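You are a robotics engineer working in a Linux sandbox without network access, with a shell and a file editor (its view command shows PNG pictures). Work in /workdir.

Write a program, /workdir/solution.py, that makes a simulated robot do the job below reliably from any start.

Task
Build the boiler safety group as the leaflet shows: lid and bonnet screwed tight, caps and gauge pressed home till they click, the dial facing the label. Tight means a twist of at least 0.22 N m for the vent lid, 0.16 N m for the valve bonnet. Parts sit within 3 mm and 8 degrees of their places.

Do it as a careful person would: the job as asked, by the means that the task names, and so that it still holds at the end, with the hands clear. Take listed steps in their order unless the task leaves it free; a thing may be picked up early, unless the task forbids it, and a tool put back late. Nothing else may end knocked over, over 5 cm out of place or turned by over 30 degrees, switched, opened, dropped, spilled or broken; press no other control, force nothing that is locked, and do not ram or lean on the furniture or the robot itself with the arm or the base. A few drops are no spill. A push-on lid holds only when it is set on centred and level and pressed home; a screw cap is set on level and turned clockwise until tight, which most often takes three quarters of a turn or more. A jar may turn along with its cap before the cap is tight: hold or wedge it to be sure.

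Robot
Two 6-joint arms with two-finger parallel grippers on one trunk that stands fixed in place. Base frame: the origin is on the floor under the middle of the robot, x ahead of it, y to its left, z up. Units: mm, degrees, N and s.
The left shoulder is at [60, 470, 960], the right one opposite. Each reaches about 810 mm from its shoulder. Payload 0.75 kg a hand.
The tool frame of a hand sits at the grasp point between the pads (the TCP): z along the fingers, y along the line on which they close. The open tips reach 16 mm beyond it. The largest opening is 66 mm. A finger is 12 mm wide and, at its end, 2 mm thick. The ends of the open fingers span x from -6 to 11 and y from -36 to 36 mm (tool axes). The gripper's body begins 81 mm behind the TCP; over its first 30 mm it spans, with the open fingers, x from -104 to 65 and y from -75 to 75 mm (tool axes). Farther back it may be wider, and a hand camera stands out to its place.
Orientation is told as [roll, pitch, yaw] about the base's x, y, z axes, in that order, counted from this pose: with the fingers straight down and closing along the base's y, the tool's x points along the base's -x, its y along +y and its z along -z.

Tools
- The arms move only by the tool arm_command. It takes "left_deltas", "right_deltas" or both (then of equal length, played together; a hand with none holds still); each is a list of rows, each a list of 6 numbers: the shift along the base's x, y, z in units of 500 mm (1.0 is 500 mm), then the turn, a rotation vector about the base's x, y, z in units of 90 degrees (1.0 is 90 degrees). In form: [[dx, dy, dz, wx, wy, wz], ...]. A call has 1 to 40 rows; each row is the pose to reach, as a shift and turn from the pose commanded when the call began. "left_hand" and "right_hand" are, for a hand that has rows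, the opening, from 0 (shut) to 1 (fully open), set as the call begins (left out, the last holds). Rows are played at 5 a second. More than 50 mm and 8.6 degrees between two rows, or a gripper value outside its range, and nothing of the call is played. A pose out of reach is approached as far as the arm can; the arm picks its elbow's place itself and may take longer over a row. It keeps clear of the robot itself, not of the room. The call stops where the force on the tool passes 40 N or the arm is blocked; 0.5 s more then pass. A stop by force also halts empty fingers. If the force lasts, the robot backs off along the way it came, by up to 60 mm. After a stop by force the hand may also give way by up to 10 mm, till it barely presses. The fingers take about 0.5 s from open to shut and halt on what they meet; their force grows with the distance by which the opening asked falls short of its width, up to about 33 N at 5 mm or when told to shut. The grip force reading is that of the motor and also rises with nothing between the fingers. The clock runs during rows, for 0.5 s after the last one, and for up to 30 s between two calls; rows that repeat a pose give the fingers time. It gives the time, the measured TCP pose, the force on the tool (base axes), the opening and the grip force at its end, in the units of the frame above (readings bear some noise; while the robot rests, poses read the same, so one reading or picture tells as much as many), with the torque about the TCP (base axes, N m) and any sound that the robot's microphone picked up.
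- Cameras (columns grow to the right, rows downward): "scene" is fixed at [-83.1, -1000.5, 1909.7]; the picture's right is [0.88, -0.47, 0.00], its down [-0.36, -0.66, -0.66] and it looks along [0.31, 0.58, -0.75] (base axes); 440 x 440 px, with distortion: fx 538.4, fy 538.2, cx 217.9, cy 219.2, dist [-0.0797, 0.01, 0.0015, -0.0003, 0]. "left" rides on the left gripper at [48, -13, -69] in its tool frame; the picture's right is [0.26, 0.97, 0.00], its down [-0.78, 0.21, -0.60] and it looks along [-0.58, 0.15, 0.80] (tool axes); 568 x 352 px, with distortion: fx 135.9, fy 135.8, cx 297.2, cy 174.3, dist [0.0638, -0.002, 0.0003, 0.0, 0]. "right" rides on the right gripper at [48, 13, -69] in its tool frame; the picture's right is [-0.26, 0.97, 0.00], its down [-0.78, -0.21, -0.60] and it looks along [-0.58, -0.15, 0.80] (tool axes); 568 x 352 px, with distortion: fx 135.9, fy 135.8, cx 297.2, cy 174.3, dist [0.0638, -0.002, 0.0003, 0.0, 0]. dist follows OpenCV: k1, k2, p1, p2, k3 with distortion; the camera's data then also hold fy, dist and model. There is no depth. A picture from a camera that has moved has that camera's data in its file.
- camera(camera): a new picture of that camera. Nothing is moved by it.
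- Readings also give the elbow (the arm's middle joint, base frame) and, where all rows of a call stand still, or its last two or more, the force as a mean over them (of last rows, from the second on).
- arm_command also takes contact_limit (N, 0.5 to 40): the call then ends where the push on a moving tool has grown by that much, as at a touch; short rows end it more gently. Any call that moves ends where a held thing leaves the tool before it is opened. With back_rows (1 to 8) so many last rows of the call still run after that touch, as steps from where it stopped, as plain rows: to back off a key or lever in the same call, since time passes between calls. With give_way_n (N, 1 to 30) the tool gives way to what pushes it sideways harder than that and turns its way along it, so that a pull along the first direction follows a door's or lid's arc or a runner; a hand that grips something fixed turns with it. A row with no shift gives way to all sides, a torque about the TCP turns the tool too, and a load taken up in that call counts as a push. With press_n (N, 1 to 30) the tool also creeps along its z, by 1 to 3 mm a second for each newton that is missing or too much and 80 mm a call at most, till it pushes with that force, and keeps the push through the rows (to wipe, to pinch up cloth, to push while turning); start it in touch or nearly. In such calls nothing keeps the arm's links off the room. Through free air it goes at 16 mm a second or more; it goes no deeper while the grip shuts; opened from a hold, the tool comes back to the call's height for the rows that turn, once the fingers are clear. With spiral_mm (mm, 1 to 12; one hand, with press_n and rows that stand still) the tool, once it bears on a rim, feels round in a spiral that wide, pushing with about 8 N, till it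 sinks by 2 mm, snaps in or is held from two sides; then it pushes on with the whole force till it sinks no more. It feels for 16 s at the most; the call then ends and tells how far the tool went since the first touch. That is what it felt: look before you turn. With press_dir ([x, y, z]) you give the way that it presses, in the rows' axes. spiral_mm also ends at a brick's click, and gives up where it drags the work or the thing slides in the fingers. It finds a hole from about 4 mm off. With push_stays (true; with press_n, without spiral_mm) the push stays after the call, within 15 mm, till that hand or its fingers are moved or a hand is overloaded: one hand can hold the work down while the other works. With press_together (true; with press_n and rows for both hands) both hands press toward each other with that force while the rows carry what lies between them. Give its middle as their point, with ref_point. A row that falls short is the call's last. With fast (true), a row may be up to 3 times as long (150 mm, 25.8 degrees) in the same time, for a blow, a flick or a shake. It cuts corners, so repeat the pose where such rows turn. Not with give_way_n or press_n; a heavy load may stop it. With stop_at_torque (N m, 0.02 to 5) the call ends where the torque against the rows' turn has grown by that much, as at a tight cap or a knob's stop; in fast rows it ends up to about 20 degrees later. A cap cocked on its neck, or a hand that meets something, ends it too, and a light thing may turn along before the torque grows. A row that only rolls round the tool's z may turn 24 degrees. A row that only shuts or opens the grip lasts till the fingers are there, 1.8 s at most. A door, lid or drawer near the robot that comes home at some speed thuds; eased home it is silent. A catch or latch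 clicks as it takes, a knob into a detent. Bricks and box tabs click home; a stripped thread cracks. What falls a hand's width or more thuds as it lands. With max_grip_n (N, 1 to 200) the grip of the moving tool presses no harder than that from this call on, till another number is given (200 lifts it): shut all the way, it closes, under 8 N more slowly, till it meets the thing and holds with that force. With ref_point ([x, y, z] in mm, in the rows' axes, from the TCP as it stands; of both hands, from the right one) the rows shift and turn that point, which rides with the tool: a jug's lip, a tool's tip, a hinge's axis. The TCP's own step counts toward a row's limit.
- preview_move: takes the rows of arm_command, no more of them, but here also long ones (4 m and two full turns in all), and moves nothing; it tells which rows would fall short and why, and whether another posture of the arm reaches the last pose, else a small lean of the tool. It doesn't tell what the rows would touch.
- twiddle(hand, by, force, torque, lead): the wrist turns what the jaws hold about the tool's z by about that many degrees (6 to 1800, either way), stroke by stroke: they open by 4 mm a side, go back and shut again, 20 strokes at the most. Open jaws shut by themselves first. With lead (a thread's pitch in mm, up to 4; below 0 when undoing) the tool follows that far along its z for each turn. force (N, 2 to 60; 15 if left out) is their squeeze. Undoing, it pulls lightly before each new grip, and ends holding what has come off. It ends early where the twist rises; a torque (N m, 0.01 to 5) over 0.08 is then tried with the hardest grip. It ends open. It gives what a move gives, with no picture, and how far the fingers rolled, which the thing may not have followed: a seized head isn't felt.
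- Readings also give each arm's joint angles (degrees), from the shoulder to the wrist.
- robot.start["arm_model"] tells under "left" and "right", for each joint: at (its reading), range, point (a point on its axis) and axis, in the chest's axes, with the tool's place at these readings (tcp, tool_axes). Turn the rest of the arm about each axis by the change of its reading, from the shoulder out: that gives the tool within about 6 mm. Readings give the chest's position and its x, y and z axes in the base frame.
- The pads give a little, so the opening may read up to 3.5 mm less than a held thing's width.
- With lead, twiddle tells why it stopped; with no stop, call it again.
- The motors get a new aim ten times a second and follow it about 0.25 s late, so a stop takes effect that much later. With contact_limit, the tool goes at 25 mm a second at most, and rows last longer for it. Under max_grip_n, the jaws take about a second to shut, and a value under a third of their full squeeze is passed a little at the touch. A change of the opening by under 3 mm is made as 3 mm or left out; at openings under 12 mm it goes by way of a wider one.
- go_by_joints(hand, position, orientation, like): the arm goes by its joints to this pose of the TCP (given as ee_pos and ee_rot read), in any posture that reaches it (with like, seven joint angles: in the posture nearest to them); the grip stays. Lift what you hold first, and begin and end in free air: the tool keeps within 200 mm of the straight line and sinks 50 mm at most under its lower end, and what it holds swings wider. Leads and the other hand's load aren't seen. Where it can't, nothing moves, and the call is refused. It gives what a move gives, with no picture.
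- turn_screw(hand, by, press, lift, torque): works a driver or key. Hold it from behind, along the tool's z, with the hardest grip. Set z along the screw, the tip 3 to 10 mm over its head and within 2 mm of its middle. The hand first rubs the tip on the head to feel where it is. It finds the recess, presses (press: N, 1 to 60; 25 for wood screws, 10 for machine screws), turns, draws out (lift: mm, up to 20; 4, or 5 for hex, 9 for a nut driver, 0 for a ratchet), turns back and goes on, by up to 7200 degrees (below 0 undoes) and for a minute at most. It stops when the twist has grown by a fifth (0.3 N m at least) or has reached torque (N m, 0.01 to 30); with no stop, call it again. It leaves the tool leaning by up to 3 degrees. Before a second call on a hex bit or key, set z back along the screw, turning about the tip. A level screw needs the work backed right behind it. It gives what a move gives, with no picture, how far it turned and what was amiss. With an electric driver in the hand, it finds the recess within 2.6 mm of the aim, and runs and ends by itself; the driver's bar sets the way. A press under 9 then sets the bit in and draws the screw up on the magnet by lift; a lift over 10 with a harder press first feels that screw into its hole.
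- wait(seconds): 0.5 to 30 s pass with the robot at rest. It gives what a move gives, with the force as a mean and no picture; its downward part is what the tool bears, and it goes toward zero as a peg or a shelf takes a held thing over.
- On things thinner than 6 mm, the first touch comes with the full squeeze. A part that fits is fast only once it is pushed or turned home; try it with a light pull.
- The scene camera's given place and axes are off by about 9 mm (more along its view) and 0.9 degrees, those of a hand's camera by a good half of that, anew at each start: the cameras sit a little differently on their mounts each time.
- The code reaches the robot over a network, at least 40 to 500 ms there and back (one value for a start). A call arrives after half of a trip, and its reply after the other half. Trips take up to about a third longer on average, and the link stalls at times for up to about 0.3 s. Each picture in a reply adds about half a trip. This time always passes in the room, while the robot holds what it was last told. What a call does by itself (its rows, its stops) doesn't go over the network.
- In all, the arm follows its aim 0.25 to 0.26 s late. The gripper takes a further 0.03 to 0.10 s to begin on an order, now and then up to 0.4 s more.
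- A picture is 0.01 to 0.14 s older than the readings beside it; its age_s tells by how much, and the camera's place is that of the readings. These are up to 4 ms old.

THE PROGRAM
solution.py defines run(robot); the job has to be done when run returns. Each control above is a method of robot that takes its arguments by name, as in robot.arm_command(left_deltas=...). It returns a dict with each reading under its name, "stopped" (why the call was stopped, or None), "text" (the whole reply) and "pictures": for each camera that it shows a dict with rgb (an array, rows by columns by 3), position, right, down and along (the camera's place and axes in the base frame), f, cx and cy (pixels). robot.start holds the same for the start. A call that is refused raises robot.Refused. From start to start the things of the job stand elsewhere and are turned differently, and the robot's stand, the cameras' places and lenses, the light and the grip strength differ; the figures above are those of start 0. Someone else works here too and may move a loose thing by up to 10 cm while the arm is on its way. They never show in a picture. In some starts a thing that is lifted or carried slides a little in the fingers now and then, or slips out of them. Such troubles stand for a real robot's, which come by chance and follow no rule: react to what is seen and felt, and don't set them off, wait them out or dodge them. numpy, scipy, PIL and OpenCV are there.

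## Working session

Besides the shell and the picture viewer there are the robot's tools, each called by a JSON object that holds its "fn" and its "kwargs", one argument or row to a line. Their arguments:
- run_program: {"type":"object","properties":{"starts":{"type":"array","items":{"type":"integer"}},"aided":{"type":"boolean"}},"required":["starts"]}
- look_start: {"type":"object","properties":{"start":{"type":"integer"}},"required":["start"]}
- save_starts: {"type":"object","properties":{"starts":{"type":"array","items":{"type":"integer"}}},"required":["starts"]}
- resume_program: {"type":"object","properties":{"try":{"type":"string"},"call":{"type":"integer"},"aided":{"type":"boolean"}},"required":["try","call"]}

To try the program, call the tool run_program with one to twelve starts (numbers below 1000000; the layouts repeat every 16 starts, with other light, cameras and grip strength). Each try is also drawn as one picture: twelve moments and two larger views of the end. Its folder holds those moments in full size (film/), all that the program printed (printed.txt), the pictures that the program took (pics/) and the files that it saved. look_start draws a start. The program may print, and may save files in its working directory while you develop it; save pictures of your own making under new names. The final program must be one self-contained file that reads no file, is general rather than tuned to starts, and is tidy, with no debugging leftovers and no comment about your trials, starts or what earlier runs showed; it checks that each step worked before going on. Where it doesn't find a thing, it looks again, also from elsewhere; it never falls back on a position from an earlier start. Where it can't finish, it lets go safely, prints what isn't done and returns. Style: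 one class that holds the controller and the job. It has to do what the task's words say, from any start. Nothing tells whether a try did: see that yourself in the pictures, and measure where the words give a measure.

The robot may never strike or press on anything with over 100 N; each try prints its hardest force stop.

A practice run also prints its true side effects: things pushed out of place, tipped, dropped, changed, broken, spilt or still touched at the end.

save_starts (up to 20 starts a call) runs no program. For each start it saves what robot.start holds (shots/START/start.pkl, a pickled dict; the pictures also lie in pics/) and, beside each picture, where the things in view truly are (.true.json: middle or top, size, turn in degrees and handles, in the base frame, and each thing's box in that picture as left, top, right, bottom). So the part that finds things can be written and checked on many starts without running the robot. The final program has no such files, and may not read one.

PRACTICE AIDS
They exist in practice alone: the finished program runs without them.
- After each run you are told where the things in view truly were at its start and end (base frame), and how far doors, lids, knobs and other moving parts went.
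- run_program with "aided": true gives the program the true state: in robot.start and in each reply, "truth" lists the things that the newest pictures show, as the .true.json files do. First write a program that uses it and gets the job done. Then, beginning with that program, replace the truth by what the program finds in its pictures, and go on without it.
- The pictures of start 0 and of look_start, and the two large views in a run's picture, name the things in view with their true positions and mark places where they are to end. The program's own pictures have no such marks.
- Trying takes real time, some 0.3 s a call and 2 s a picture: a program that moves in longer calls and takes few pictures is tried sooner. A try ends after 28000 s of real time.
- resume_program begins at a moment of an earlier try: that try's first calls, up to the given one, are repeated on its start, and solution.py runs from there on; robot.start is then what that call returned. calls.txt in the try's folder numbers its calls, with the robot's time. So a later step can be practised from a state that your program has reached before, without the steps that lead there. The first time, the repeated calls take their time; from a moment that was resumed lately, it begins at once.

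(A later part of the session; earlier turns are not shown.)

```bash
cd /workdir; cat src/l_find.py src/m_plan.py
```

```text
    # ------------------------------------------------------------------------------------------- finding parts

    def others(self, part):
        return [body for body in self.world()[1:] if body is not part]

    def coloured(self, views):
        for view in views:
            if view.shares is None:
                view.shares = material_shares(view, self.world()[:2] + self.fitted())
        return views

    def nearest_arm(self, place):
        return min(self.arms, key=lambda arm: np.linalg.norm(place - self.shoulder(arm)))

    def spot(self, parts, views, mistakes=()):
        """Takes rough poses of the parts from the pictures, but none that has proved wrong. The places are shared
        out among all loose parts so that the matches are best in all; an earlier match counts as a fair one."""
        loose = [part for part in self.parts.values() if part.seat is None]
        fixed, claims = [self.stand] + self.fitted(), []
        for k, part in enumerate(loose):
            if part.name in (wanted.name for wanted in parts):
                matches = [(score, frame) for score, frame in candidates(self.coloured(views), part, fixed)
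                           if all(np.linalg.norm(carry(frame, part.height / 2 * Z) - place) > 20 for place in mistakes)]
            else:
                matches = [(.42, part.pose)] * (part.pose is not None)
            claims += [Item(**dict(vars(part), score=score, pose=frame, number=k)) for score, frame in matches]
        places, best = [], {}
        for claim in sorted((claim for claim in claims if claim.score > .25), key=lambda claim: -claim.score):
            place = next((k for k, first in enumerate(places) if overlap(claim, first)), len(places))
            places += [claim] * (place == len(places))
            best.setdefault((claim.number, place), claim)
        worth = np.zeros((len(loose), len(places)))
        for pair, claim in best.items():
            worth[pair] = claim.score - .2
        shared = [best[pair] for pair in zip(*linear_sum_assignment(worth, maximize=True)) if pair in best]
        for part in loose:
            part.pose = None
        for claim in shared:
            loose[claim.number].pose = claim.pose

    def search(self, part, near, mistakes):
        """Looks over the bench for a part, starting from the given place."""
        places = np.vstack([near * [1, 1, 0], mesh([-110, 20, 140], [-430, -290, -150, 0, 150, 290, 430], [0])])
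        for turned in (0, 50):
            for place in sorted(places, key=lambda place: np.linalg.norm(place - near)):
                arm = self.nearest_arm(place)
                self.spot([part], [self.look_at(arm, place, 250, turned * arm.sign)], mistakes)
                if part.pose is not None:
                    return
        raise Trouble(f'the {part.name} is nowhere to be seen')

    def refine(self, part, views):
        """Fits a resting part to the pictures, both level on the floor and free, and tells how well it matches."""
        start, middle, found = part.pose, middle_of(part), []
        tilt = angle_between(start[:3, 2], Z)
        lever, tries = start[:3, 3] - middle, []
        for rest in {abs(rest) for rest in part.tilts + (180,) if abs(abs(rest) - tilt) < 12}:
            axes = turn(unit(np.cross(Z, start[:3, 2]) + 1e-9 * X) * (rest - tilt)) @ start[:3, :3]
            part.pose = pose(middle, axes) @ rise(-part.height / 2)
            tries.append((rise(floor_at(middle) - lowest_of(part)) @ part.pose, variance([2.5, 2.5, .3], [.7, .7, 5]), 0))
        if len(views) > 1 or not tries or abs(tries[0][0][2, 3] - start[2, 3]) > 2 or abs(rest - tilt) > 3:
            spread = variance(3, 7) if len(views) > 1 else variance([2, 2, .7], [1.5, 1.5, 3])
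            tries.append((start, spread, .05 if on_step(middle, part.size) else .12))
        for part.pose, spread, doubt in tries:
            fit = fit_body(part, views, self.world(), hinged(spread, np.eye(3), lever), (5, 4, 3, 2, 2))
            frame, middles = pose(-middle_of(part)) @ part.pose, middle_of(part) + mesh([-.5, .5], [-.5, .5], [0])
            cover = np.mean([silhouette_scores(view, part, frame[None], middles).max() for view in self.coloured(views)])
            found.append(((cover + fit.support - doubt) / 2, part.pose))
        score, part.pose = max(found, key=lambda pair: pair[0])
        return score

    def tell_ends(self, part, views):
        """A cap's outline hardly tells which end is open, so look into one of them."""
        place, axis = middle_of(part), part.pose[:3, 2]
        if abs(axis[2]) < .6:
            arm = self.nearest_arm(place)
            turned = wrap(2 * (heading(axis) - self.outward(arm, place))) / 2
            views = [self.look_at(arm, place, 150, turned + aside, 50) for aside in (-15, 15)]
            self.refine(part, views)
        foot, depth = np.mean([hollowness(view, part) for view in views], 0)
        self.note('ends', part, [hollowness(view, part) for view in views], views=views)
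        if (foot > .5) != (depth > .2):
            part.pose = part.pose @ rise(part.height) @ spin(1, 180)

    def find(self, part):
        """Measures a loose part's pose from close by, from two sides."""
        mistakes, place = [], part.lost_at
        for _ in range(6):
            if part.pose is None:
                self.search(part, place, mistakes)
            place = middle_of(part)
            views = [self.look_at(self.nearest_arm(place), place, 150, turned, 25) for turned in (-40, 40)]
            found = [(self.refine(part, views), part.pose)]
            for _, part.pose in candidates(views, part, self.others(part))[:4]:
                found.append((self.refine(part, views), part.pose))
            score, part.pose = max(found, key=lambda pair: pair[0])
            self.note('find', part, [round(s, 2) for s, _ in found], views=views)
            if score > .38 and np.linalg.norm(middle_of(part) - place) < 30:
                if part.name in CAPS:
                    self.tell_ends(part, views)
                return
            mistakes.append(place)
            self.spot([part], views[-1:], mistakes)
        raise Trouble(f'the {part.name} could not be made out')

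    # ------------------------------------------------------------------------------------------------ planning

    def obstacles(self, but):
        """Height maps of everything but a part, widened by three margins."""
        top = heights([BOARD, NEIGHBOURS] + self.others(but))
        return [widened(top, margin) for margin in (2, 6, 10)]

    def rate(self, arm, tools, widths, maps):
        """How awkward it is to open the fingers at each tool pose and rise from it; infinite where it can't be."""
        cost = np.full(len(tools), np.inf)
        fit = np.flatnonzero((tools[:, 2, 2] < -np.cos(np.radians(61))) & (abs(tools[:, 2, 1]) < .6))
        for lift in (25, 0):
            joints = self.joints_at(arm, rise(lift) @ tools[fit]) if len(fit) else np.zeros((0, 6))
            fit, joints = fit[joint_room(joints) > 1], joints[joint_room(joints) > 1]
        for share in np.array_split(np.arange(len(fit)), len(fit) // 2000 + 1):
            q, tool, width = joints[share], tools[fit[share]], widths[fit[share]]
            fingers = carry(tool, np.hstack([finger_points(self.opened(width)), finger_points(width, 0)]))
            tight, loose = headroom(maps[0], fingers), headroom(maps[1], fingers)
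            near, far = (headroom(top, carry(tool, hand_points(arm.sign))) for top in maps[1:])
            lean = np.degrees(np.arctan2(-tool[:, 2, 0], -tool[:, 2, 2]))
            cost[fit[share]] = (np.where((tight > .7) & (near > 4), 0, np.inf) + 4 * (loose < .7)
                                + np.maximum(4 - tight, 0) + .25 * np.clip(20 - far, 0, 60)
                                + .1 * np.maximum(11 - joint_room(q), 0) ** 2 + .2 * np.maximum(40 - q[:, 4], 0)
                                + .1 * np.maximum(65 - q[:, 2], 0) + ((lean - 12) / 20) ** 2 + 30 * abs(tool[:, 2, 1]))
        return cost

    @staticmethod
    def opened(width):
        return np.minimum(width + 13, MAX_OPENING)

    @staticmethod
    def equivalents(part, frame):
        """The poses that look the same as the given one."""
        if not part.round:
            return frame[None]
        level = heading(frame[2, :2]) if abs(frame[2, 2]) < .99 else 0
        return frame @ spin(2, level + np.arange(0, 360, 10.))

    def options(self, grips, poses, maps):
        """For each arm and grip, the cost of the best of the given part poses, and which one that is. The lower
        a pose, the better."""
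        tools = (poses[:, None] @ invert(grips.pose)).reshape(-1, 4, 4)
        cost = np.array([self.rate(arm, tools, np.tile(grips.width, len(poses)), maps) for arm in self.arms])
        cost = cost.reshape(2, len(poses), -1) + .25 * (poses[:, 2, 3:] - poses[:, 2, 3].min())
        return cost.min(1), cost.argmin(1)

    def free_patches(self, part):
        """For each arm, a place on the board with room for a part."""
        top = heights([BOARD] + self.others(part))
        room = cv2.distanceTransform(np.uint8(abs(top) < .1), cv2.DIST_L2, 3) * MAP_STEP
        for arm in self.arms:
            places = mesh(np.arange(-80, 100, 10), arm.sign * np.arange(150, 340, 10), [0])
            free = room[tuple(((places[:, :2] - MAP_CORNER) / MAP_STEP).astype(int).T)]
            reach = np.linalg.norm(places - self.shoulder(arm), axis=1)
            yield places[np.argmax(np.minimum(free, part.size + 40) - .1 * abs(reach - 480))]

    @staticmethod
    def resting(part, place, turned):
        """The poses in which a part, turned in one of the given ways, rests on the board."""
        turned = turned @ rise(-part.height / 2)
        return list(pose(place - carry(turned[0], part.hull)[:, 2].min() * Z) @ turned)

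    def stopovers(self, part):
        """Poses in which a part can be left for a new grip: on free patches of the board, or in its socket."""
        frames, yaws = [], spin(2, np.arange(0, 360, 30.))
        for place in self.free_patches(part):
            for tilt in part.tilts[:2] if part.round else (np.copysign(90, -part.pose[2, 0] - .3),):
                frames += self.resting(part, place, yaws[:None if tilt else 1] @ spin(1, tilt))
        return frames + ([] if part.round else list(self.stand.pose @ pose(SOCKET + 62 * Z) @ yaws))

    def access(self, part):
        """The cost of the best way to pick a part up."""
        cost, _ = self.options(part.grips, self.equivalents(part, part.pose), self.obstacles(part))
        return (cost + part.grips.cost).min()

    def best_stand_place(self, part):
        """Where to slide the stand, within what is allowed, so that a hand gets at a part behind it."""
        home, found = self.stand.pose, []
        loose = widened(heights([body for body in self.others(part)[1:] if body.seat is None] + [part]), 2)
        plate = mesh(np.linspace(-55, 55, 23), np.linspace(-120, 120, 49), [1])
        for place in self.STAND_SHIFT * spin(2, np.arange(0, 360, 30.))[:, :3, 0]:
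            self.stand.pose = pose(place, home[:3, :3])
            if headroom(loose, carry(self.stand.pose, plate)) > 0:
                found.append((self.access(part), place))
        self.stand.pose = home
        cost, place = min(found, key=lambda pair: pair[0], default=(np.inf, None))
        if not np.isfinite(cost):
            raise Trouble(f'neither hand can get at the {part.name}')
        return place

    def plan(self, part, goals):
        """The next move of a part: to one of the goal poses if any grip allows it, else to a stopover on the way."""
        maps, here = self.obstacles(part), self.equivalents(part, part.pose)
        start, first = self.options(part.grips, here, maps)
        usable = np.isfinite(start.min(0))
        grips, first, start = subset(part.grips, usable), first[:, usable], (start + part.grips.cost)[:, usable]
        stops, worth = [goals], np.zeros(1)
        rated = [self.options(grips, goals, maps)]
        if (start + rated[0][0]).min() > 45:
            stops += [self.equivalents(part, frame) for frame in self.stopovers(part)]
            rated += [self.options(grips, poses, maps) for poses in stops[1:]]
            usual = subset(part.grips, part.grips.cost < 12)
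            cost = np.array([self.options(usual, poses, maps)[0] for poses in stops])
            for _ in range(4):
                onward = (cost + worth[:, None, None]).min(0) + usual.cost
                worth = np.r_[0, 25 + (cost[1:] + onward).min((1, 2))]
        total = start + np.array([cost for cost, _ in rated]) + worth[:, None, None]
        stop, k, g = np.unravel_index(total.argmin(), total.shape)
        if not np.isfinite(total.min()):
            raise Trouble(f'neither hand can take the {part.name} where it has to go')
        return Item(arm=self.arms[k], grip=grips.pose[g], width=grips.width[g], start=here[first[k, g]],
                    end=stops[stop][rated[stop][1][k, g]], final=stop == 0, cost=total.min())
```

```bash
cd /workdir; cat src/n_job.py src/z_run.py
```

```text
    # ------------------------------------------------------------------------------------------ handling parts

    @staticmethod
    def way_out(tool):
        """The steepest way up that runs along the pads."""
        return unit(Z - tool[2, 1] * tool[:3, 1])

    def take(self, part, move):
        """Grips a part as planned, after a last look at it, and lifts it."""
        arm, part.pose = move.arm, move.start
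        goal = part.pose @ invert(move.grip)
        away = self.way_out(goal)
        self.make_way(arm)
        self.travel(arm, pose(40 * away) @ goal, opening=self.opened(move.width), max_grip_n=part.squeeze)
        view = self.look(arm)
        score = self.refine(part, [view])
        self.note('take', part, arm.side, 'w', move.width, 'cost %.0f' % move.cost, 'lean %.0f' % angle_between(goal[:3, 2], -Z), move.final, 'score %.2f' % score, gap(part.pose, move.start)[:3], views=[view])
        if score < .3:
            raise Trouble(f'the {part.name} is no longer where it was')
        goal = part.pose @ invert(move.grip)
        if not self.slide(arm, pose(6 * away) @ goal, step=10, contact_limit=20):
            raise Trouble(f'the hand met something on its way to the {part.name}')
        self.steer(arm, pose(6 * away) @ goal, 0 * Z, 1, 3)
        self.steer(arm, goal, 0 * Z, 1.3, 3)
        before = self.tool(arm)
        self.set_fingers(arm, 0, rows=6)
        self.note('shut', part, gap(before, goal)[:3], gap(self.tool(arm), before)[:3], arm.opening)
        if not -5 < arm.opening - move.width < 3:
            self.set_fingers(arm, self.opened(move.width))
            raise Trouble(f'the fingers missed the {part.name}')
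        tool, held = self.tool(arm), invert(move.grip)
        grip = invert(tool) @ part.pose @ held
        grip = nudge(grip, np.r_[-grip[1, 3] * Y, swing(grip[:3, 1], Y)])
        arm.load, part.grip, part.width = part, grip @ move.grip, move.width
        self.slide(arm, rise(30) @ tool, step=10)

    def both_views(self, arm):
        return [self.look(eye) for eye in (arm, self.watcher) if eye]

    def check_load(self, arm):
        """Measures how the part sits in the fingers, and tells how well it shows. It is taken to have slid only if
        that fits clearly better."""
        views, part = self.both_views(arm), arm.load
        tool, world, fits = self.tool(arm), self.world(), []
        start = part.pose
        for shift, angle, radii in ((1, 2, (3, 2, 2)), (5, 12, (12, 8, 6, 4, 3, 2, 2))):
            part.pose = start
            spread = hinged(variance([shift, .5, shift], [.7, angle, .7]), tool[:3, :3], start[:3, 3] - tool[:3, 3])
            fits.append(fit_body(part, views, world, spread, radii))
        fit = fits[int(fits[1].support > fits[0].support + .1)]
        part.pose, part.grip = fit.pose, invert(tool) @ fit.pose
        self.note('load', part, *[(gap(invert(tool) @ f.pose, invert(tool) @ start)[[0, 1, 2, 4]], round(f.support, 2), f.count) for f in fits], views=views)
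        return fit.support

    def foot(self, arm):
        """Where the held part's lower end is, seen from the stand."""
        return (invert(self.stand.pose) @ self.tool(arm) @ arm.load.grip)[:3, 3]

    def let_go(self, arm):
        part, tool = arm.load, self.tool(arm)
        part.pose, part.grip, arm.load = tool @ part.grip, None, None
        self.set_fingers(arm, self.opened(part.width), rows=3)
        if arm.opening < self.opened(part.width) - 5:
            self.set_fingers(arm, arm.opening, rows=1)
            self.slide(arm, rise(10) @ tool, step=3)
            self.set_fingers(arm, self.opened(part.width), rows=3)
        self.slide(arm, pose(45 * self.way_out(tool)) @ tool, step=12)

    def set_down(self, arm, frame):
        """Leaves the held part on the board."""
        part = arm.load
        self.travel(arm, rise(25) @ frame @ invert(part.grip))
        self.check_load(arm)
        self.slide(arm, rise(7) @ frame @ invert(part.grip), step=8)
        self.slide(arm, rise(-4) @ frame @ invert(part.grip), step=3, free=False)
        self.let_go(arm)
        part.pose = pose(np.r_[part.pose[:2, 3], frame[2, 3]], frame[:3, :3])

    def reach_round(self, arm, tool, opening):
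        """Brings the open fingers down round something on the stand."""
        self.make_way(arm)
        self.travel(arm, rise(40) @ tool, opening=opening, max_grip_n=200)
        self.look(arm)
        if not self.slide(arm, tool, step=10, contact_limit=20):
            raise Trouble('the hand met something on the stand')

    def shift_stand(self, place):
        """Takes the stand by the gauge's socket and slides it over the board."""
        azimuth, lean = mesh(range(0, 360, 10), range(0, 50, 5)).T
        tools, maps = self.on_arc(carry(self.stand.pose, SOCKET + 69 * Z), azimuth, lean), self.obstacles(None)
        cost = np.array([self.rate(arm, tools, np.full(len(tools), 30), maps) for arm in self.arms])
        if not np.isfinite(cost.min()):
            raise Trouble('neither hand can get at the stand')
        arm, tool = self.arms[cost.min(1).argmin()], tools[cost.min(0).argmin()]
        self.reach_round(arm, tool, self.opened(30))
        self.steer(arm, tool, 0 * Z, 1, 3)
        self.set_fingers(arm, 0, rows=6)
        before = self.tool(arm)
        self.slide(arm, pose((place - self.stand.pose[:3, 3]) * [1, 1, 0]) @ before, step=3, free=False)
        self.follow(arm, arm.joints[None], free=False)
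        self.stand.pose = pose(gap(self.tool(arm), before)[:3] * [1, 1, 0]) @ self.stand.pose
        self.note('shifted', None, place, self.stand.pose[:3, 3], arm.opening, arm.force.round(), cost.min())
        self.stand_pushed = True
        self.set_fingers(arm, self.opened(30), rows=3)
        self.slide(arm, rise(70) @ self.tool(arm), step=12)
        self.look(arm)

    def upright(self, arm, place, yaw):
        """The tool pose that has the held part upright at a place on the stand."""
        return self.stand.pose @ pose(place) @ spin(2, yaw) @ invert(arm.load.grip)

    def lower(self, arm, step, yaw, height):
        """Lowers the held part from above its site. If it catches, it feels round for the hole. Returns whether
        its foot came down to about that height."""
        enough, place = min(height + 3, step.mouth - 3), step.site
        low = min(height - 2 * (height == step.rest), step.mouth - 7)
        for level in np.linspace(step.mouth - 7, low, int(np.ceil((step.mouth - 7 - low) / 11)) + 1):
            self.slide(arm, self.upright(arm, place + level * Z, yaw), step=3, free=False)
            self.note('lower', arm.load, level, self.foot(arm) - step.site, arm.force.round())
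            if self.foot(arm)[2] > max(level + 4.5, enough):
                break
        if self.foot(arm)[2] > enough:
            self.send(arm, np.tile(arm.joints + arm.play, (3, 1)), press_n=5, press_dir=[0, 0, -1], spiral_mm=5)
            self.note('spiral', arm.load, self.foot(arm) - step.site, arm.force.round())
            if self.foot(arm)[2] < height - 1 and height > step.rest:
                self.slide(arm, rise(height - self.foot(arm)[2]) @ self.tool(arm), step=3)
        return self.foot(arm)[2] < enough

    def release_height(self, arm, step, yaw, strict):
        """The height at which the fingers have room to open, as the part now sits in them."""
        heights = self.release_heights(step)
        tools = self.upright(arm, step.site + (heights[:, None] + 1) * Z, yaw)
        cost = self.rate(arm, tools, np.full(len(tools), arm.load.width), self.obstacles(arm.load)) + .25 * heights
        if strict and not np.isfinite(cost.min()):
            raise Trouble(f'the {arm.load.name} has slid in the fingers')
        return heights[::-1][cost[::-1].argmin()]

    def insert(self, arm, step, end):
        """Carries the held part to its site and lowers it into place, measuring it anew before each try."""
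        part, planned, yaw = arm.load, arm.load.grip, heading((invert(self.stand.pose) @ end)[:3, 0])
        above = step.site + (step.mouth + 5) * Z
        self.travel(arm, self.upright(arm, above + 20 * Z, yaw))
        self.watch(arm, carry(self.stand.pose, above + 5 * Z))
        self.check_load(arm)
        step.reached = True
        for _ in range(5):
            self.slide(arm, self.upright(arm, above + 3 * Z, yaw), step=6)
            self.check_load(arm)
            slid = abs(gap(part.grip, planned))
            height = self.release_height(arm, step, yaw, slid[3:].max() > 8 or slid[:3].max() > 6)
            self.steer(arm, self.upright(arm, above, yaw), part.grip[:3, 3], .7)
            self.note('aimed', arm.load, self.foot(arm) - step.site, height)
            if self.lower(arm, step, yaw, height):
                return
            self.stand_pushed = True
        raise Trouble(f'the {part.name} does not go in')

    def push_down(self, arm, force, **options):
        """Pushes straight down from where the tool is."""
        joints = self.joints_near(arm, rise(-1) @ self.tool(arm))
        self.follow(arm, joints[None], hold=4, free=False, push=force, **options)

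    def press_home(self, arm, clicks):
        """Pushes harder and harder till one click more than the given number has been heard."""
        for force in (6, 10, 14, 18, 23, 28, 34):
            if self.clicks > clicks:
                break
            self.push_down(arm, force)
            self.note('press', arm.load, force, self.foot(arm), arm.force.round(), self.clicks - clicks)
        self.follow(arm, arm.joints[None], free=False)
        self.stand_pushed = True
        return self.clicks > clicks

    def is_seated(self, step, views, height):
        """Fits a part on the stand to the pictures, and tells whether it sits at its site with its foot that low."""
        part, seat, fits = step.part, pose(step.site + height * Z), []
        part.seat, before = None, part.pose
        for lift in (0, 4, 8, 12):
            part.pose = self.stand.pose @ rise(lift) @ seat
            fits.append(fit_body(part, views, self.world(), variance([.7, .7, 3], [2.5, 2.5, 5]), (4, 3, 2, 2)))
        fit = max(fits, key=lambda fit: fit.support)
        part.pose, miss = fit.pose, gap(invert(self.stand.pose) @ fit.pose, seat)
        self.note('seat', part, *[(f.pose[2, 3].round(1), round(f.support, 2), f.count) for f in fits], miss, views=views)
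        if fit.support < .25:
            part.pose = before
        elif np.hypot(*miss[:2]) < 4 and miss[2] < 2.8 and np.linalg.norm(miss[3:]) < 7:
            part.seat = seat
        return part.seat is not None

    def inspect(self, step):
        """Pictures of a site from two sides."""
        place = carry(self.stand.pose, step.site + (step.home + step.part.height - 10) * Z)
        return [self.look_at(self.nearest_arm(place), place, 150, turned, 50) for turned in (-40, 40)]

    # ------------------------------------------------------------------------------------------------ screwing

    @staticmethod
    def on_arc(place, azimuth, lean):
        return aim(place, azimuth, lean) @ pose((-2.4, 0, -6))

    def widest_arc(self, part, place, width):
        """The arm, the lean and the azimuths between which a cap can be turned farthest in one stroke."""
        maps, arcs = self.obstacles(part), []
        for arm in self.arms:
            azimuths = self.outward(arm, place) + np.arange(150, -151, -5.)
            for lean in range(0, 50, 5):
                cost = self.rate(arm, self.on_arc(place, azimuths, lean), np.full(len(azimuths), width), maps)
                for count in range(8, 30, 3):
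                    costs = np.lib.stride_tricks.sliding_window_view(cost, count).mean(1)
                    arcs.append((5 * count - .5 * lean - 6 * costs.min(), arm, lean, azimuths[costs.argmin():][:count]))
        worth, *best = max(arcs, key=lambda arc: arc[0])
        if not np.isfinite(worth):
            raise Trouble(f'no hand has room to turn the {part.name}')
        return best

    def stroke(self, arm, place, azimuths, lean, **options):
        """Moves the tool round a place. Returns whether it came through."""
        path = self.joints_near(arm, self.on_arc(carry(self.stand.pose, place), azimuths, lean))
        return self.follow(arm, self.paced(arm, path, 20, 6), **options)

    def tighten(self, arm, place, azimuths, lean, twist):
        """Turns in small steps till the twist is well past what is asked, or the fingers slide under more than that."""
        felt = []
        for azimuth in azimuths[1:10, None]:
            self.stroke(arm, place, azimuth, lean, free=False)
            felt.append(arm.twist)
            if arm.twist > 2 * twist + .1:
                break
        self.note('tighten', None, felt)
        return max(felt) > 2 * twist + .1 or np.median(felt[-4:]) > twist + .12

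    def screw(self, step):
        """Turns a cap clockwise, stroke by stroke, till it is tight."""
        part, (height, width) = step.part, step.part.waist
        place, opening, stiff = step.site + (step.home + height + 2) * Z, width + 16, False
        arm, lean, azimuths = self.widest_arc(part, carry(self.stand.pose, place), width)

        def start():
            return self.on_arc(carry(self.stand.pose, place), azimuths[0], lean)
        self.reach_round(arm, start(), opening)
        for _ in range(8 + 300 // len(azimuths)):
            self.steer(arm, start(), np.array([2.4, 0, 6]), 1, 2)
            self.set_fingers(arm, 0, rows=4)
            if not -5 < arm.opening - width < 3:
                raise Trouble(f'the fingers missed the {part.name}')
            before, tight = self.tool(arm), False
            if stiff:
                stiff, tight = False, self.tighten(arm, place, azimuths, lean, step.twist)
            else:
                stiff = not self.stroke(arm, place, azimuths[1:], lean, free=False, stop_at_torque=.2)
            turned = -gap(self.tool(arm), before)[5]
            step.turned += turned
            self.note('stroke', part, arm.side, lean, turned, step.turned, arm.twist, arm.force.round(), stiff, tight)
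            self.set_fingers(arm, opening)
            if tight:
                self.slide(arm, rise(40) @ self.tool(arm), step=12)
                self.stand_pushed = True
                return
            self.stroke(arm, place + 2 * Z, azimuths[azimuths >= min(azimuths[0] - turned, azimuths[0])][::-1], lean)
        raise Trouble(f'the {part.name} does not get tight')

    # ------------------------------------------------------------------------------------------------- the job

    @staticmethod
    def release_heights(step):
        """The heights at which a part may be let go. One that only lies there may drop the last bit."""
        return np.arange(step.rest, step.mouth - 5, 4)[:5 if step.rest == step.home else 1]

    def goals(self, step):
        """The poses in which a part may be let go at its site."""
        height, yaw = mesh(self.release_heights(step), np.arange(0, 360 if step.part.round else 1, 10)).T
        return self.stand.pose @ pose(step.site + height[:, None] * Z) @ spin(2, yaw)

    def fetch(self, step):
        """Gets a part into a hand, in a grip that suits its site, by way of stopovers if need be."""
        for _ in range(5):
            self.find(step.part)
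            if not np.isfinite(self.access(step.part)):
                self.shift_stand(self.best_stand_place(step.part))
                continue
            move = self.plan(step.part, self.goals(step))
            self.take(step.part, move)
            if move.final:
                return move
            if move.end[2, 3] > step.home:
                self.insert(move.arm, step, move.end)
                self.let_go(move.arm)
            else:
                self.set_down(move.arm, move.end)
        raise Trouble(f'the {step.part.name} can not be turned the right way')

    def set_on(self, step):
        """Sets a part on its site, presses it home if it is a push fit, and gives pictures of it."""
        move = self.fetch(step)
        clicks = self.clicks
        self.insert(move.arm, step, move.end)
        step.clicked = step.pushed and self.press_home(move.arm, clicks)
        self.let_go(move.arm)
        if step.pushed and not step.clicked:
            raise Trouble(f'the {step.part.name} did not click')
        return self.both_views(move.arm) if self.watcher else self.inspect(step)

    def fit(self, step):
        """Does one step of the leaflet, or what is left of it."""
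        name, height = step.part.name, step.rest if step.twist else step.home
        placed = step.clicked if step.pushed else step.reached
        if not (placed and self.is_seated(step, self.inspect(step), height)):
            if not self.is_seated(step, self.set_on(step), height):
                raise Trouble(f'the {name} does not sit right')
        if step.twist:
            self.screw(step)
            if not self.is_seated(step, self.inspect(step), step.home):
                raise Trouble(f'the {name} is not screwed down')
        step.done = True

    def put_away(self, arm):
        """Leaves the held part on a free patch of the board."""
        part = arm.load
        held = spin(2, np.arange(0, 360, 20.)) @ pose(axes=(self.tool(arm) @ part.grip)[:3, :3])
        proper = np.concatenate([self.equivalents(part, frame) for frame in self.stopovers(part) if frame[2, 3] < 40])
        poses = np.concatenate([proper] + [self.resting(part, place, held) for place in self.free_patches(part)])
        maps, widths = self.obstacles(part), np.full(len(poses), part.width)
        for drop in range(0, 40, 4):
            cost = self.rate(arm, rise(drop) @ poses @ invert(part.grip), widths, maps)
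            cost[len(proper):] += 100
            if np.isfinite(cost.min()):
                break
        self.set_down(arm, rise(drop) @ poses[-1 - cost[::-1].argmin()])
        next(step for step in self.steps if step.part is part).reached = False

    def free_hands(self):
        """Empties both hands after a trouble and takes them clear of the work."""
        self.stand_pushed = True
        for arm in self.arms:
            tool = self.tool(arm)
            if arm.load and arm.opening < 2.5:
                part, arm.load = arm.load, None
                part.lost_at, part.pose, part.grip = tool[:3, 3], None, None
            if not arm.load:
                self.set_fingers(arm, arm.opening + 10)
            if tool[2, 3] < 180:
                self.slide(arm, rise(30) @ tool, step=10)
        for arm in self.arms:
            if arm.load:
                self.make_way(arm)
                self.put_away(arm)

    def attempt(self, work, tries):
        """Tries a piece of work till it succeeds, freeing the hands after each trouble."""
        for count in range(tries):
            try:
                if count:
                    self.free_hands()
                work()
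                return True
            except Trouble as trouble:
                print(f'Trouble: {trouble}.')
                self.note('TROUBLE', None, str(trouble))
        return False

    def finish(self):
        self.free_hands()
        for arm in self.arms:
            self.park(arm)

    def build(self):
        if self.attempt(self.find_bearings, 2):
            self.spot(self.parts.values(), self.views)
            for step in self.steps:
                if not self.attempt(lambda: self.fit(step), 7):
                    break
        self.attempt(self.finish, 3)
        left = [step.part.name for step in self.steps if not step.done]
        print('Not fitted: ' + ', '.join(left) + '.' if left else 'The safety group is built.')


def run(robot):
    SafetyGroupBuilder(robot).build()
```

```bash
cd /workdir; cat src/e_find.py; ls dev; cat dev/mk.py dev/ed.py dev/rec.py dev/dbg.py dev/y6.py dev/h1.py
```

```text
# --------------------------------------------------------------------------------------------- finding parts

def material_shares(view, known):
    """For each material, how surely each pixel shows it in front of the known bodies."""
    odds, eye = material_odds(view), view.camera[:3, 3]
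    expected = cast(known, eye, view.arm.rays @ view.camera[:3, :3].T)[1].reshape(len(view.rgb) // 2, -1)
    behind = odds['wood'] + odds['bench']
    for name, k in MATERIAL.items():
        behind += odds[name] * cv2.resize(cv2.dilate(np.float32(expected == k), np.ones((3, 3))), behind.shape[::-1])
    odds['black'] *= cv2.resize(np.float32(expected != MATERIAL['room']), behind.shape[::-1])
    names = ('brass', 'white', 'black', 'red', 'fibre', 'steel')
    rivals = 2 * behind + .15 * sum(odds[name] for name in names)
    return {MATERIAL[name]: odds[name] / (.85 * odds[name] + rivals) * (1 - view.hidden) for name in names}


def patches(view, material):
    """The middle and the area (square mm) of each patch of a material within the workspace."""
    _, _, stats, middles = cv2.connectedComponentsWithStats(np.uint8(view.shares[material] > .5))
    eye, local = view.camera[:3, 3], sight_lines(view, np.nan_to_num(middles))
    rays = local @ view.camera[:3, :3].T
    depth = (10 - eye[2]) / np.minimum(rays[:, 2], -1e-3)
    places = eye + depth[:, None] * rays
    areas = stats[:, cv2.CC_STAT_AREA] * depth ** 2 / view.focal.prod() / np.linalg.norm(local, axis=1)
    keep = np.all((places[:, :2] > WORKSPACE[0]) & (places[:, :2] < WORKSPACE[1]), 1) & (unit(rays)[:, 2] < -.5)
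    keep &= (stats[:, cv2.CC_STAT_AREA] > 8) & ~np.all(places[:, :2] > (90, 465), 1)
    return list(zip(places[keep], areas[keep]))


def floor_at(places):
    """The height of the stand's plate, the washer's rails, the gauge's holder, the board or the bench."""
    x, y = places[..., 0], places[..., 1]
    return np.select([(abs(x) < 55) & (abs(y) < 120), (abs(x + 40) < 30) & (abs(y - 290) < 11),
                      (abs(x - 110) < 24) & (abs(y - 200) < 24), (abs(x - 30) < 150) & (abs(y) < 370)],
                     [PLATE_TOP, 8, 18, 0], BENCH_TOP)


def on_step(place, radius):
    """Whether the floor within a radius of a place is uneven."""
    around = place + radius * spin(2, np.arange(0, 360, 30.))[:, :3, 0]
    return np.ptp(floor_at(around)) > 1 or place[0] - radius < BENCH_EDGE


def silhouette_scores(view, part, frames, middles):
    """How well a part, turned about its middle as each frame says, covers its own colours at each of the middles."""
    eye, centre = view.camera[:3, 3], middles.mean(0)
    ahead = unit(centre - eye)
    right = unit(np.cross(ahead, Z + .01 * X))
    step, axes = part.size / 17, np.array([np.cross(ahead, right), right])
    shifts = (middles - eye) @ axes.T / ((middles - eye) @ ahead)[:, None] * np.linalg.norm(centre - eye) / step
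    spare = int(abs(shifts).max()) + 2
    window, inner = (centre + mesh(*[np.arange(-n, n + 1)] * 2).reshape(2 * n + 1, -1, 2) * step @ axes
                     for n in (22 + spare, 22))
    shares = {solid.material: sample(view.shares[solid.material], project(view, window), outside=0)
              for solid in part.solids if solid.exact}
    back = invert(pose(centre) @ frames)
    rays = (inner - eye).reshape(-1, 3) @ back[:, :3, :3].swapaxes(1, 2)
    origins = np.broadcast_to(carry(back, eye)[:, None], rays.shape)
    drawn = cast([Item(pose=np.eye(4), solids=[solid]) for solid in part.solids], origins, rays)[2].reshape(-1, 45, 45)
    materials = np.array([solid.material for solid in part.solids] + [-1])
    margin, scores = np.ones((2 * int(np.clip(3.5 / step, 2, 4)) + 1,) * 2), []
    for labels in drawn:
        inside = np.float32(labels >= 0)
        ring = cv2.dilate(inside, margin) - inside
        weight = inside / (1 + cv2.distanceTransform(np.uint8(inside), cv2.DIST_L2, 3).clip(1.5, 6)) ** 2
        score = sum(cv2.matchTemplate(share, weight * (materials[labels] == k) / weight.sum() - ring / ring.sum(), cv2.TM_CCORR)
                    for k, share in shares.items())
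        scores.append(sample(score, shifts[None, :, ::-1] + spare)[0])
    return np.array(scores)


def recognise(views, part, place):
    """For each way in which a part may rest near a place, its best score and pose; the best of them first."""
    found, span = [], np.linspace(-1, 1, 23) * (.5 * part.size + 8)
    slanted = (30,) if part.height < 20 else tuple(tilt + more for tilt in part.tilts[1:3] for more in (-10, 10))
    for tilt in part.tilts + slanted * int(on_step(place, part.size)):
        frames = spin(2, np.arange(0, 360 if tilt or not part.round else 1, 10.)) @ spin(1, tilt) @ rise(-part.height / 2)
        middles = mesh(place[0] + span, place[1] + span, np.arange(-9, 12.1, 3))
        doubt = .005 * abs(middles[:, 2]) + .015 * (tilt != 0) + .02 * (tilt not in part.tilts)
        middles[:, 2] += floor_at(middles) - carry(frames[0], part.hull)[:, 2].min()
        scores = np.mean([silhouette_scores(view, part, frames, middles) for view in views], 0) - doubt
        i, j = np.unravel_index(scores.argmax(), scores.shape)
        found.append((scores[i, j], pose(middles[j]) @ frames[i]))
    return sorted(found, key=lambda pair: -pair[0])


def clear_views(views, place, radius, others):
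    """The views that show a place with nothing else in the way, the nearest and steepest first."""
    def clear(view):
        eye = view.camera[:3, 3]
        reach, _, body = cast(others, eye, place - eye)
        return (in_sight(view, place + mesh([-radius, radius], [-radius, radius], [0])).all()
                and unit(place - eye)[2] < -.45 and (body[0] < 0 or reach[0] > 1 + radius / np.linalg.norm(place - eye)))
    return sorted(filter(clear, views), key=lambda view: np.sum((view.camera[:3, 3] - place) ** 2 * [2, 2, 1]))


def candidates(views, part, others):
    """Scores and poses of everything in the pictures that might be the part, the best first."""
    places, found = [], []
    spots = [(np.linalg.norm(place - view.camera[:3, 3]), place) for view in views
             for place, area in patches(view, part.solids[0].material) if .3 < area / part.area < 3]
    for _, place in sorted(spots, key=lambda pair: pair[0]):
        if all(np.linalg.norm(place - other) > .5 * part.size + 10 for other in places):
            shown = clear_views(views, place, .6 * part.size, others)[:3]
            if shown:
                places.append(place)
                for score, frame in recognise(shown, part, place):
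                    middle = carry(frame, part.height / 2 * Z)
                    if cast(others, middle * [1, 1, 0] + 200 * Z, -Z)[0][0] > 199 - max(floor_at(middle), 0):
                        found.append((score - .1 * (len(shown) < 2), frame))
    return sorted(found, key=lambda pair: -pair[0])


def fit_body(body, views, world, spread, radii=(5, 3, 2)):
    """Moves a body till its edges fit the pictures. The spread is that of a turn about its origin."""
    def measure(frame, radius):
        body.pose, found = frame, []
        for k, view in enumerate(views):
            edges = contour(view, body, world, 1.5)
            swelling, aiming = np.full(len(edges.point), .3), np.kron(np.eye(len(views))[k], .3 * edges.across)
            found.append((np.c_[edge_motion(edges, frame[:3, 3]), swelling, aiming], *find_edges(view, edges, radius)))
        return map(np.concatenate, zip(*found))
    fit = align(body.pose, spread, measure, radii)
    body.pose = fit.pose
    return fit


def hollowness(view, part):
    """Whether a view shows a cap's foot or its top, and how much darker than its edge that end is in the middle."""
    foot = (view.camera[:3, 3] - middle_of(part)) @ part.pose[:3, 2] < 0
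    circle = spin(2, np.arange(0, 360, 15.))[:, :3, 0] * part.solids[0].half[0]
    rings = np.array([share * circle + (0 if foot else part.height) * Z for share in (.1, .25, .7)])
    light = np.median(log_colour(sample(view.rgb, project(view, carry(part.pose, rings))))[..., 0], 1)
    return foot, light[2] - light[:2].mean()


def middle_of(part):
    return carry(part.pose, part.height / 2 * Z)


def overlap(one, other):
    """Whether the middle of either part lies straight above or below the other part."""
    return any(np.isfinite(cast([a], middle_of(b) + 200 * Z, -Z)[0][0]) for a, b in ((one, other), (other, one)))


def lowest_of(part):
    return carry(part.pose, part.hull)[:, 2].min()


G.pkl
L.py
P.pkl
S.pkl
V.pkl
_lib.py
a1.py
a2.py
a3.py
a4.py
a5.py
a6.py
a7.py
a8.py
a9.py
an.py
b1.py
b2.py
b3.py
b4.py
b5.py
b6.py
b7.py
b8.py
b9.py
base.py
c.sh
c1.py
c2.py
c3.py
c4.py
cams.pkl
d1.py
d10.py
d2.py
d3.py
d4.py
d5.py
d6.py
d7.py
d8.py
d9.py
dbg.py
e1.py
e2.py
e3.py
e_.py
ed.py
edges.py
f1.py
f2.py
f3.py
fing.pkl
fing.py
g1.py
g2.py
g3.py
g4.py
g5.py
g6.py
g7.py
g8.py
g9.py
geo.py
h1.py
kin.py
m.py
mk.py
mm.py
mounts.pkl
mv.py
mv_035_start160.pkl
mv_035_start161.pkl
mv_035_start162.pkl
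mv_035_start164.pkl
mv_035_start165.pkl
mv_035_start167.pkl
mv_035_start172.pkl
mv_035_start174.pkl
o1.txt
o2.txt
plat.pkl
q1.py
q2.py
q3.py
q4.py
rec.py
replay.py
rows.pkl
rp.py
sp.py
standp.pkl
standviews.pkl
surv.pkl
t.py
t0.py
u1.py
u2.py
u3.py
vis.py
x1.py
x2.py
x3.py
x4.py
xh.py
y1.py
y2.py
y3.py
y4.py
y5.py
y6.py
y7.py
y8.py
y9.py
import glob,sys,re
def source(files=None): return ''.join(open(f).read() for f in sorted(glob.glob('/workdir/src/[a-y]_*.py')))
def clean(s): return re.sub(r'^ *self\.note\(.*\n','',s,flags=re.M)
if __name__=='__main__':
    s=source()
    if len(sys.argv)==1: s=clean(s)
    for f in sys.argv[1:] or ['/workdir/src/z_run.py']: s+=open(f).read()
    compile(s,'solution.py','exec')
    open('/workdir/solution.py','w').write(s)
import os
os.chdir('/workdir/src')
def sub(f,a,b):
    s=open(f).read(); assert a in s,(f,a); open(f,'w').write(s.replace(a,b))
def between(f,a,z,b):
    s=open(f).read(); i=s.index(a); j=s.index(z,i) if z else len(s); open(f,'w').write(s[:i]+b+s[j:])
import pickle as _pk, os as _os, time as _tm, traceback as _tb
np.set_printoptions(precision=2,suppress=True,linewidth=200)
class Rec:
    def __init__(s,robot):
        s.r=robot; s.start=robot.start; s.Refused=robot.Refused; s.n=0; s.f=open('log.pkl','wb'); s.truth={}; s.keep('start',{},robot.start)
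    def keep(s,name,k,r):
        for t in r.get('truth',[]): s.truth[t['name']]=t
        d=dict(r); d['pictures']={h:dict(p,rgb=cv2.imencode('.png',p['rgb'])[1]) for h,p in r.get('pictures',{}).items()}
        _pk.dump((name,k,d),s.f); s.f.flush()
    def __getattr__(s,name):
        def call(**k):
            r=getattr(s.r,name)(**k); s.n+=1; s.keep(name,k,r); return r
        return call
def readlog(path):
    out=[]; f=open(path,'rb')
    while 1:
        try: name,k,d=_pk.load(f)
        except (EOFError,_pk.UnpicklingError): return out
        out.append((name,k,d))
def unpack(d): return dict(d,pictures={h:dict(p,rgb=cv2.imdecode(p['rgb'],1)) for h,p in d['pictures'].items()})
class Replay:
    class Refused(Exception): pass
    def __init__(s,path,n=0):
        s.log=readlog(path); s.start=unpack(s.log[0][2]); s.n=n; s.truth={}
        for _,_,d in s.log[:n+1]:
            for t in d.get('truth',[]): s.truth[t['name']]=t
    def __getattr__(s,name):
        def call(**k):
            s.n+=1
            if s.n>=len(s.log) or s.log[s.n][0]!=name: raise StopIteration(f'replay ends at {s.n}: wants {name}')
            r=unpack(s.log[s.n][2])
            for t in r.get('truth',[]): s.truth[t['name']]=t
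            return r
        return call
def save_state(b,name):
    d=dict(vars(b)); r=d.pop('robot'); d['views']=[Item(**dict({k:x for k,x in vars(v).items() if k!='shares'},shares=None,rgb=v.rgb.astype(np.uint8))) for v in d['views']]
    _pk.dump((d,r.n,r.truth),open(name+'.pkl','wb')); print('STATE',name,'call',r.n,'t',b.reply['clock'])
def load_state(cls,robot,path):
    d,n,truth=_pk.load(open(path,'rb')); b=cls.__new__(cls); b.__dict__.update(d); b.robot=robot; robot.n=n; robot.truth.update(truth)
    for v in b.views: v.rgb=v.rgb.astype(np.float32)
    return b

def _fmt(a):
    if isinstance(a,np.ndarray): return '['+' '.join('%.1f'%v for v in a.ravel())+']'
    if isinstance(a,(tuple,list)): return '('+' '.join(map(_fmt,a))+')'
    if isinstance(a,float): return '%.4g'%a
    return str(a)
def _shot(b,v,part,name,half=50):
    P=carry(part.pose,part.height/2*Z); e=v.camera[:3,3]; z=unit(P-e); x=unit(np.cross(z,Z)); y=np.cross(z,x); D=np.linalg.norm(P-e); n=300
    g=np.linspace(-half,half,n); im=sample(v.rgb.astype(np.uint8),project(v,P+g[None,:,None]*x+g[:,None,None]*y),cv2.INTER_CUBIC,0)[...,::-1].copy()
    w=[BOARD,b.stand]+[p for p in b.parts.values() if p.pose is not None]
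    for body,c in ((part,(255,0,255)),(b.stand,(255,255,0))):
        r=contour(v,body,w,3).point-e; u=np.c_[r@x,r@y]/(r@z)[:,None]*D
        for a in (u+half)/(2*half)*(n-1):
            if abs(a).max()<5000: cv2.circle(im,tuple(np.round(a*8).astype(int)),6,c,-1,cv2.LINE_AA,3)
    for th,c in ((3,(0,0,0)),(1,(255,255,255))): cv2.putText(im,name,(3,14),0,.45,c,th)
    b.robot.shots=getattr(b.robot,'__dict__').get('shots',0)+1
    cv2.imwrite('dbg_%04d_%03d.png'%(b.robot.n,b.robot.shots),im)
def _truth(b,part):
    T=b.robot.truth
    if part is None or part.name not in T or part.pose is None: return ''
    t=T[part.name]; k=T['safety group kit board']['centre']; f=part.pose if part.grip is None else [b.tool(a)@part.grip for a in b.arms if a.load is part][0]
    h=carry(f,part.hull); m=(h.max(0)+h.min(0))/2; c=np.array(t['centre'])-[k[0]-30,k[1],732]
    return ' |T '+_fmt(c)+' err '+_fmt(m-c)+' foot %.1f tilt %s/%.0f'%(t['foot_top_z'][0]-732,t['tilt'],angle_between(f[:3,2],Z))
def _note(self,tag,part,*a,views=()):
    with open('notes.txt','a') as f: print(self.robot.n,'%.0f'%self.reply['clock'],tag,part.name.split()[-1] if part else '',*map(_fmt,a),_truth(self,part),*[l for l in self.reply['text'].split('\n') if l.startswith(('heard','stopped'))],file=f)
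    if views:
        V=[Item(**dict(vars(v),shares=None,rgb=cv2.imencode('.png',v.rgb.astype(np.uint8))[1],hidden=cv2.imencode('.png',v.hidden)[1],arm=None,side=v.arm.side,mount=v.arm.mount)) for v in views]
        _pk.dump(dict(n=self.robot.n,tag=tag,name=part.name,views=V,poses={n:p.pose for n,p in self.parts.items()},seated=[p.name for p in self.fitted()],grip=part.grip,stand=self.stand.pose,tools={a.side:self.tool(a) for a in self.arms},truth=dict(self.robot.truth)),open('views.pkl','ab'))
    for v in views: _shot(self,v,part,f'{self.robot.n} {tag} {part.name}')
SafetyGroupBuilder.note=_note
def extra(b): return [l for l in b.reply['text'].split('\n') if not l.startswith(('left','right','chest','clock'))]
def fresh(b):
    new={p.name:p for p in make_parts()}
    for n,p in b.parts.items():
        for k in ('solids','grips','hull','size','squeeze','tilts','area','height','waist'): setattr(p,k,getattr(new[n],k))
        for k,v in vars(new[n]).items(): vars(p).setdefault(k,v)
    return b
def resumed(robot,path):
    r=Rec(robot); b=fresh(load_state(SafetyGroupBuilder,r,'/workdir/runs/'+path+'.pkl')); b.read(robot.start); b.stand.solids=STAND.solids
    new=[Item(part=b.parts[n],site=s,mouth=m,rest=r,home=h,twist=TWISTS.get(n),pushed=n in PUSH_FITS) for n,s,m,r,h in STEPS]
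    old=getattr(b,'steps',[Item(reached=False,clicked=False,turned=0,done=False) for _ in new]); b.steps=[Item(**dict(vars(o),**vars(n))) for o,n in zip(old,new)]
    return b
def tr(b,name):
    T=b.robot.truth; t=T[name]; s=T['safety group stand']; k=T['safety group kit board']['centre']
    return f"{np.array(t['centre'])-[k[0]-30,k[1],732]} yaw {t['yaw']} tilt {t['tilt']} foot {t['foot_top_z'][0]-732} stand {s['centre'][0]-k[0]+30},{s['centre'][1]-k[1]},{s['yaw']+90}"

def run(robot):
    r=Rec(robot); b=SafetyGroupBuilder(r); fit=b.fit; t0=_tm.process_time(); log=[]
    def f(step):
        fit(step); b.views=b.views[-2:]; k=b.steps.index(step)+1; _save(b,'s%d'%k); log.append('%d:%d@%.0f'%(k,r.n,b.reply['clock']))
    def _save(b,name):
        d={k:v for k,v in vars(b).items() if k!='robot' and not callable(v)}; d['views']=[Item(**dict(vars(v),shares=None,rgb=v.rgb.astype(np.uint8))) for v in d['views']]
        keep={p.name:p.grips for p in b.parts.values()}
        for p in b.parts.values(): p.grips=None
        _pk.dump((d,r.n,r.truth),open(name+'.pkl','wb'))
        for p in b.parts.values(): p.grips=keep[p.name]
    def g(step):
        if not log: _save(b,'s0'); log.append('0:%d@%.0f'%(r.n,b.reply['clock']))
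        if r.n>1300: raise RuntimeError('too long')
        f(step)
    b.fit=g
    if 'hook' in globals(): hook(b)
    try: b.build()
    except Exception: _tb.print_exc(limit=-4,file=open('error.txt','w')); print('EXCEPTION',open('error.txt').read()[-200:])
    print(*log,'cpu %.0f'%(_tm.process_time()-t0))

def hook(b):
    rng=np.random.default_rng(int(abs(b.robot.start['left_ee_pos'][0])*10)); low=b.lower; seen=set()
    def lower(arm,step,yaw,height):
        if step.part.name not in seen:
            seen.add(step.part.name); site=step.site+3*spin(2,rng.uniform(0,360))[:3,0]
            b.steer(arm,b.upright(arm,site+(step.mouth+5)*Z,yaw),arm.load.grip[:3,3],.7); b.note('misaimed',arm.load,b.foot(arm)-step.site)
            step=Item(**dict(vars(step),site=site))
        return low(arm,step,yaw,height)
    b.lower=lower
```

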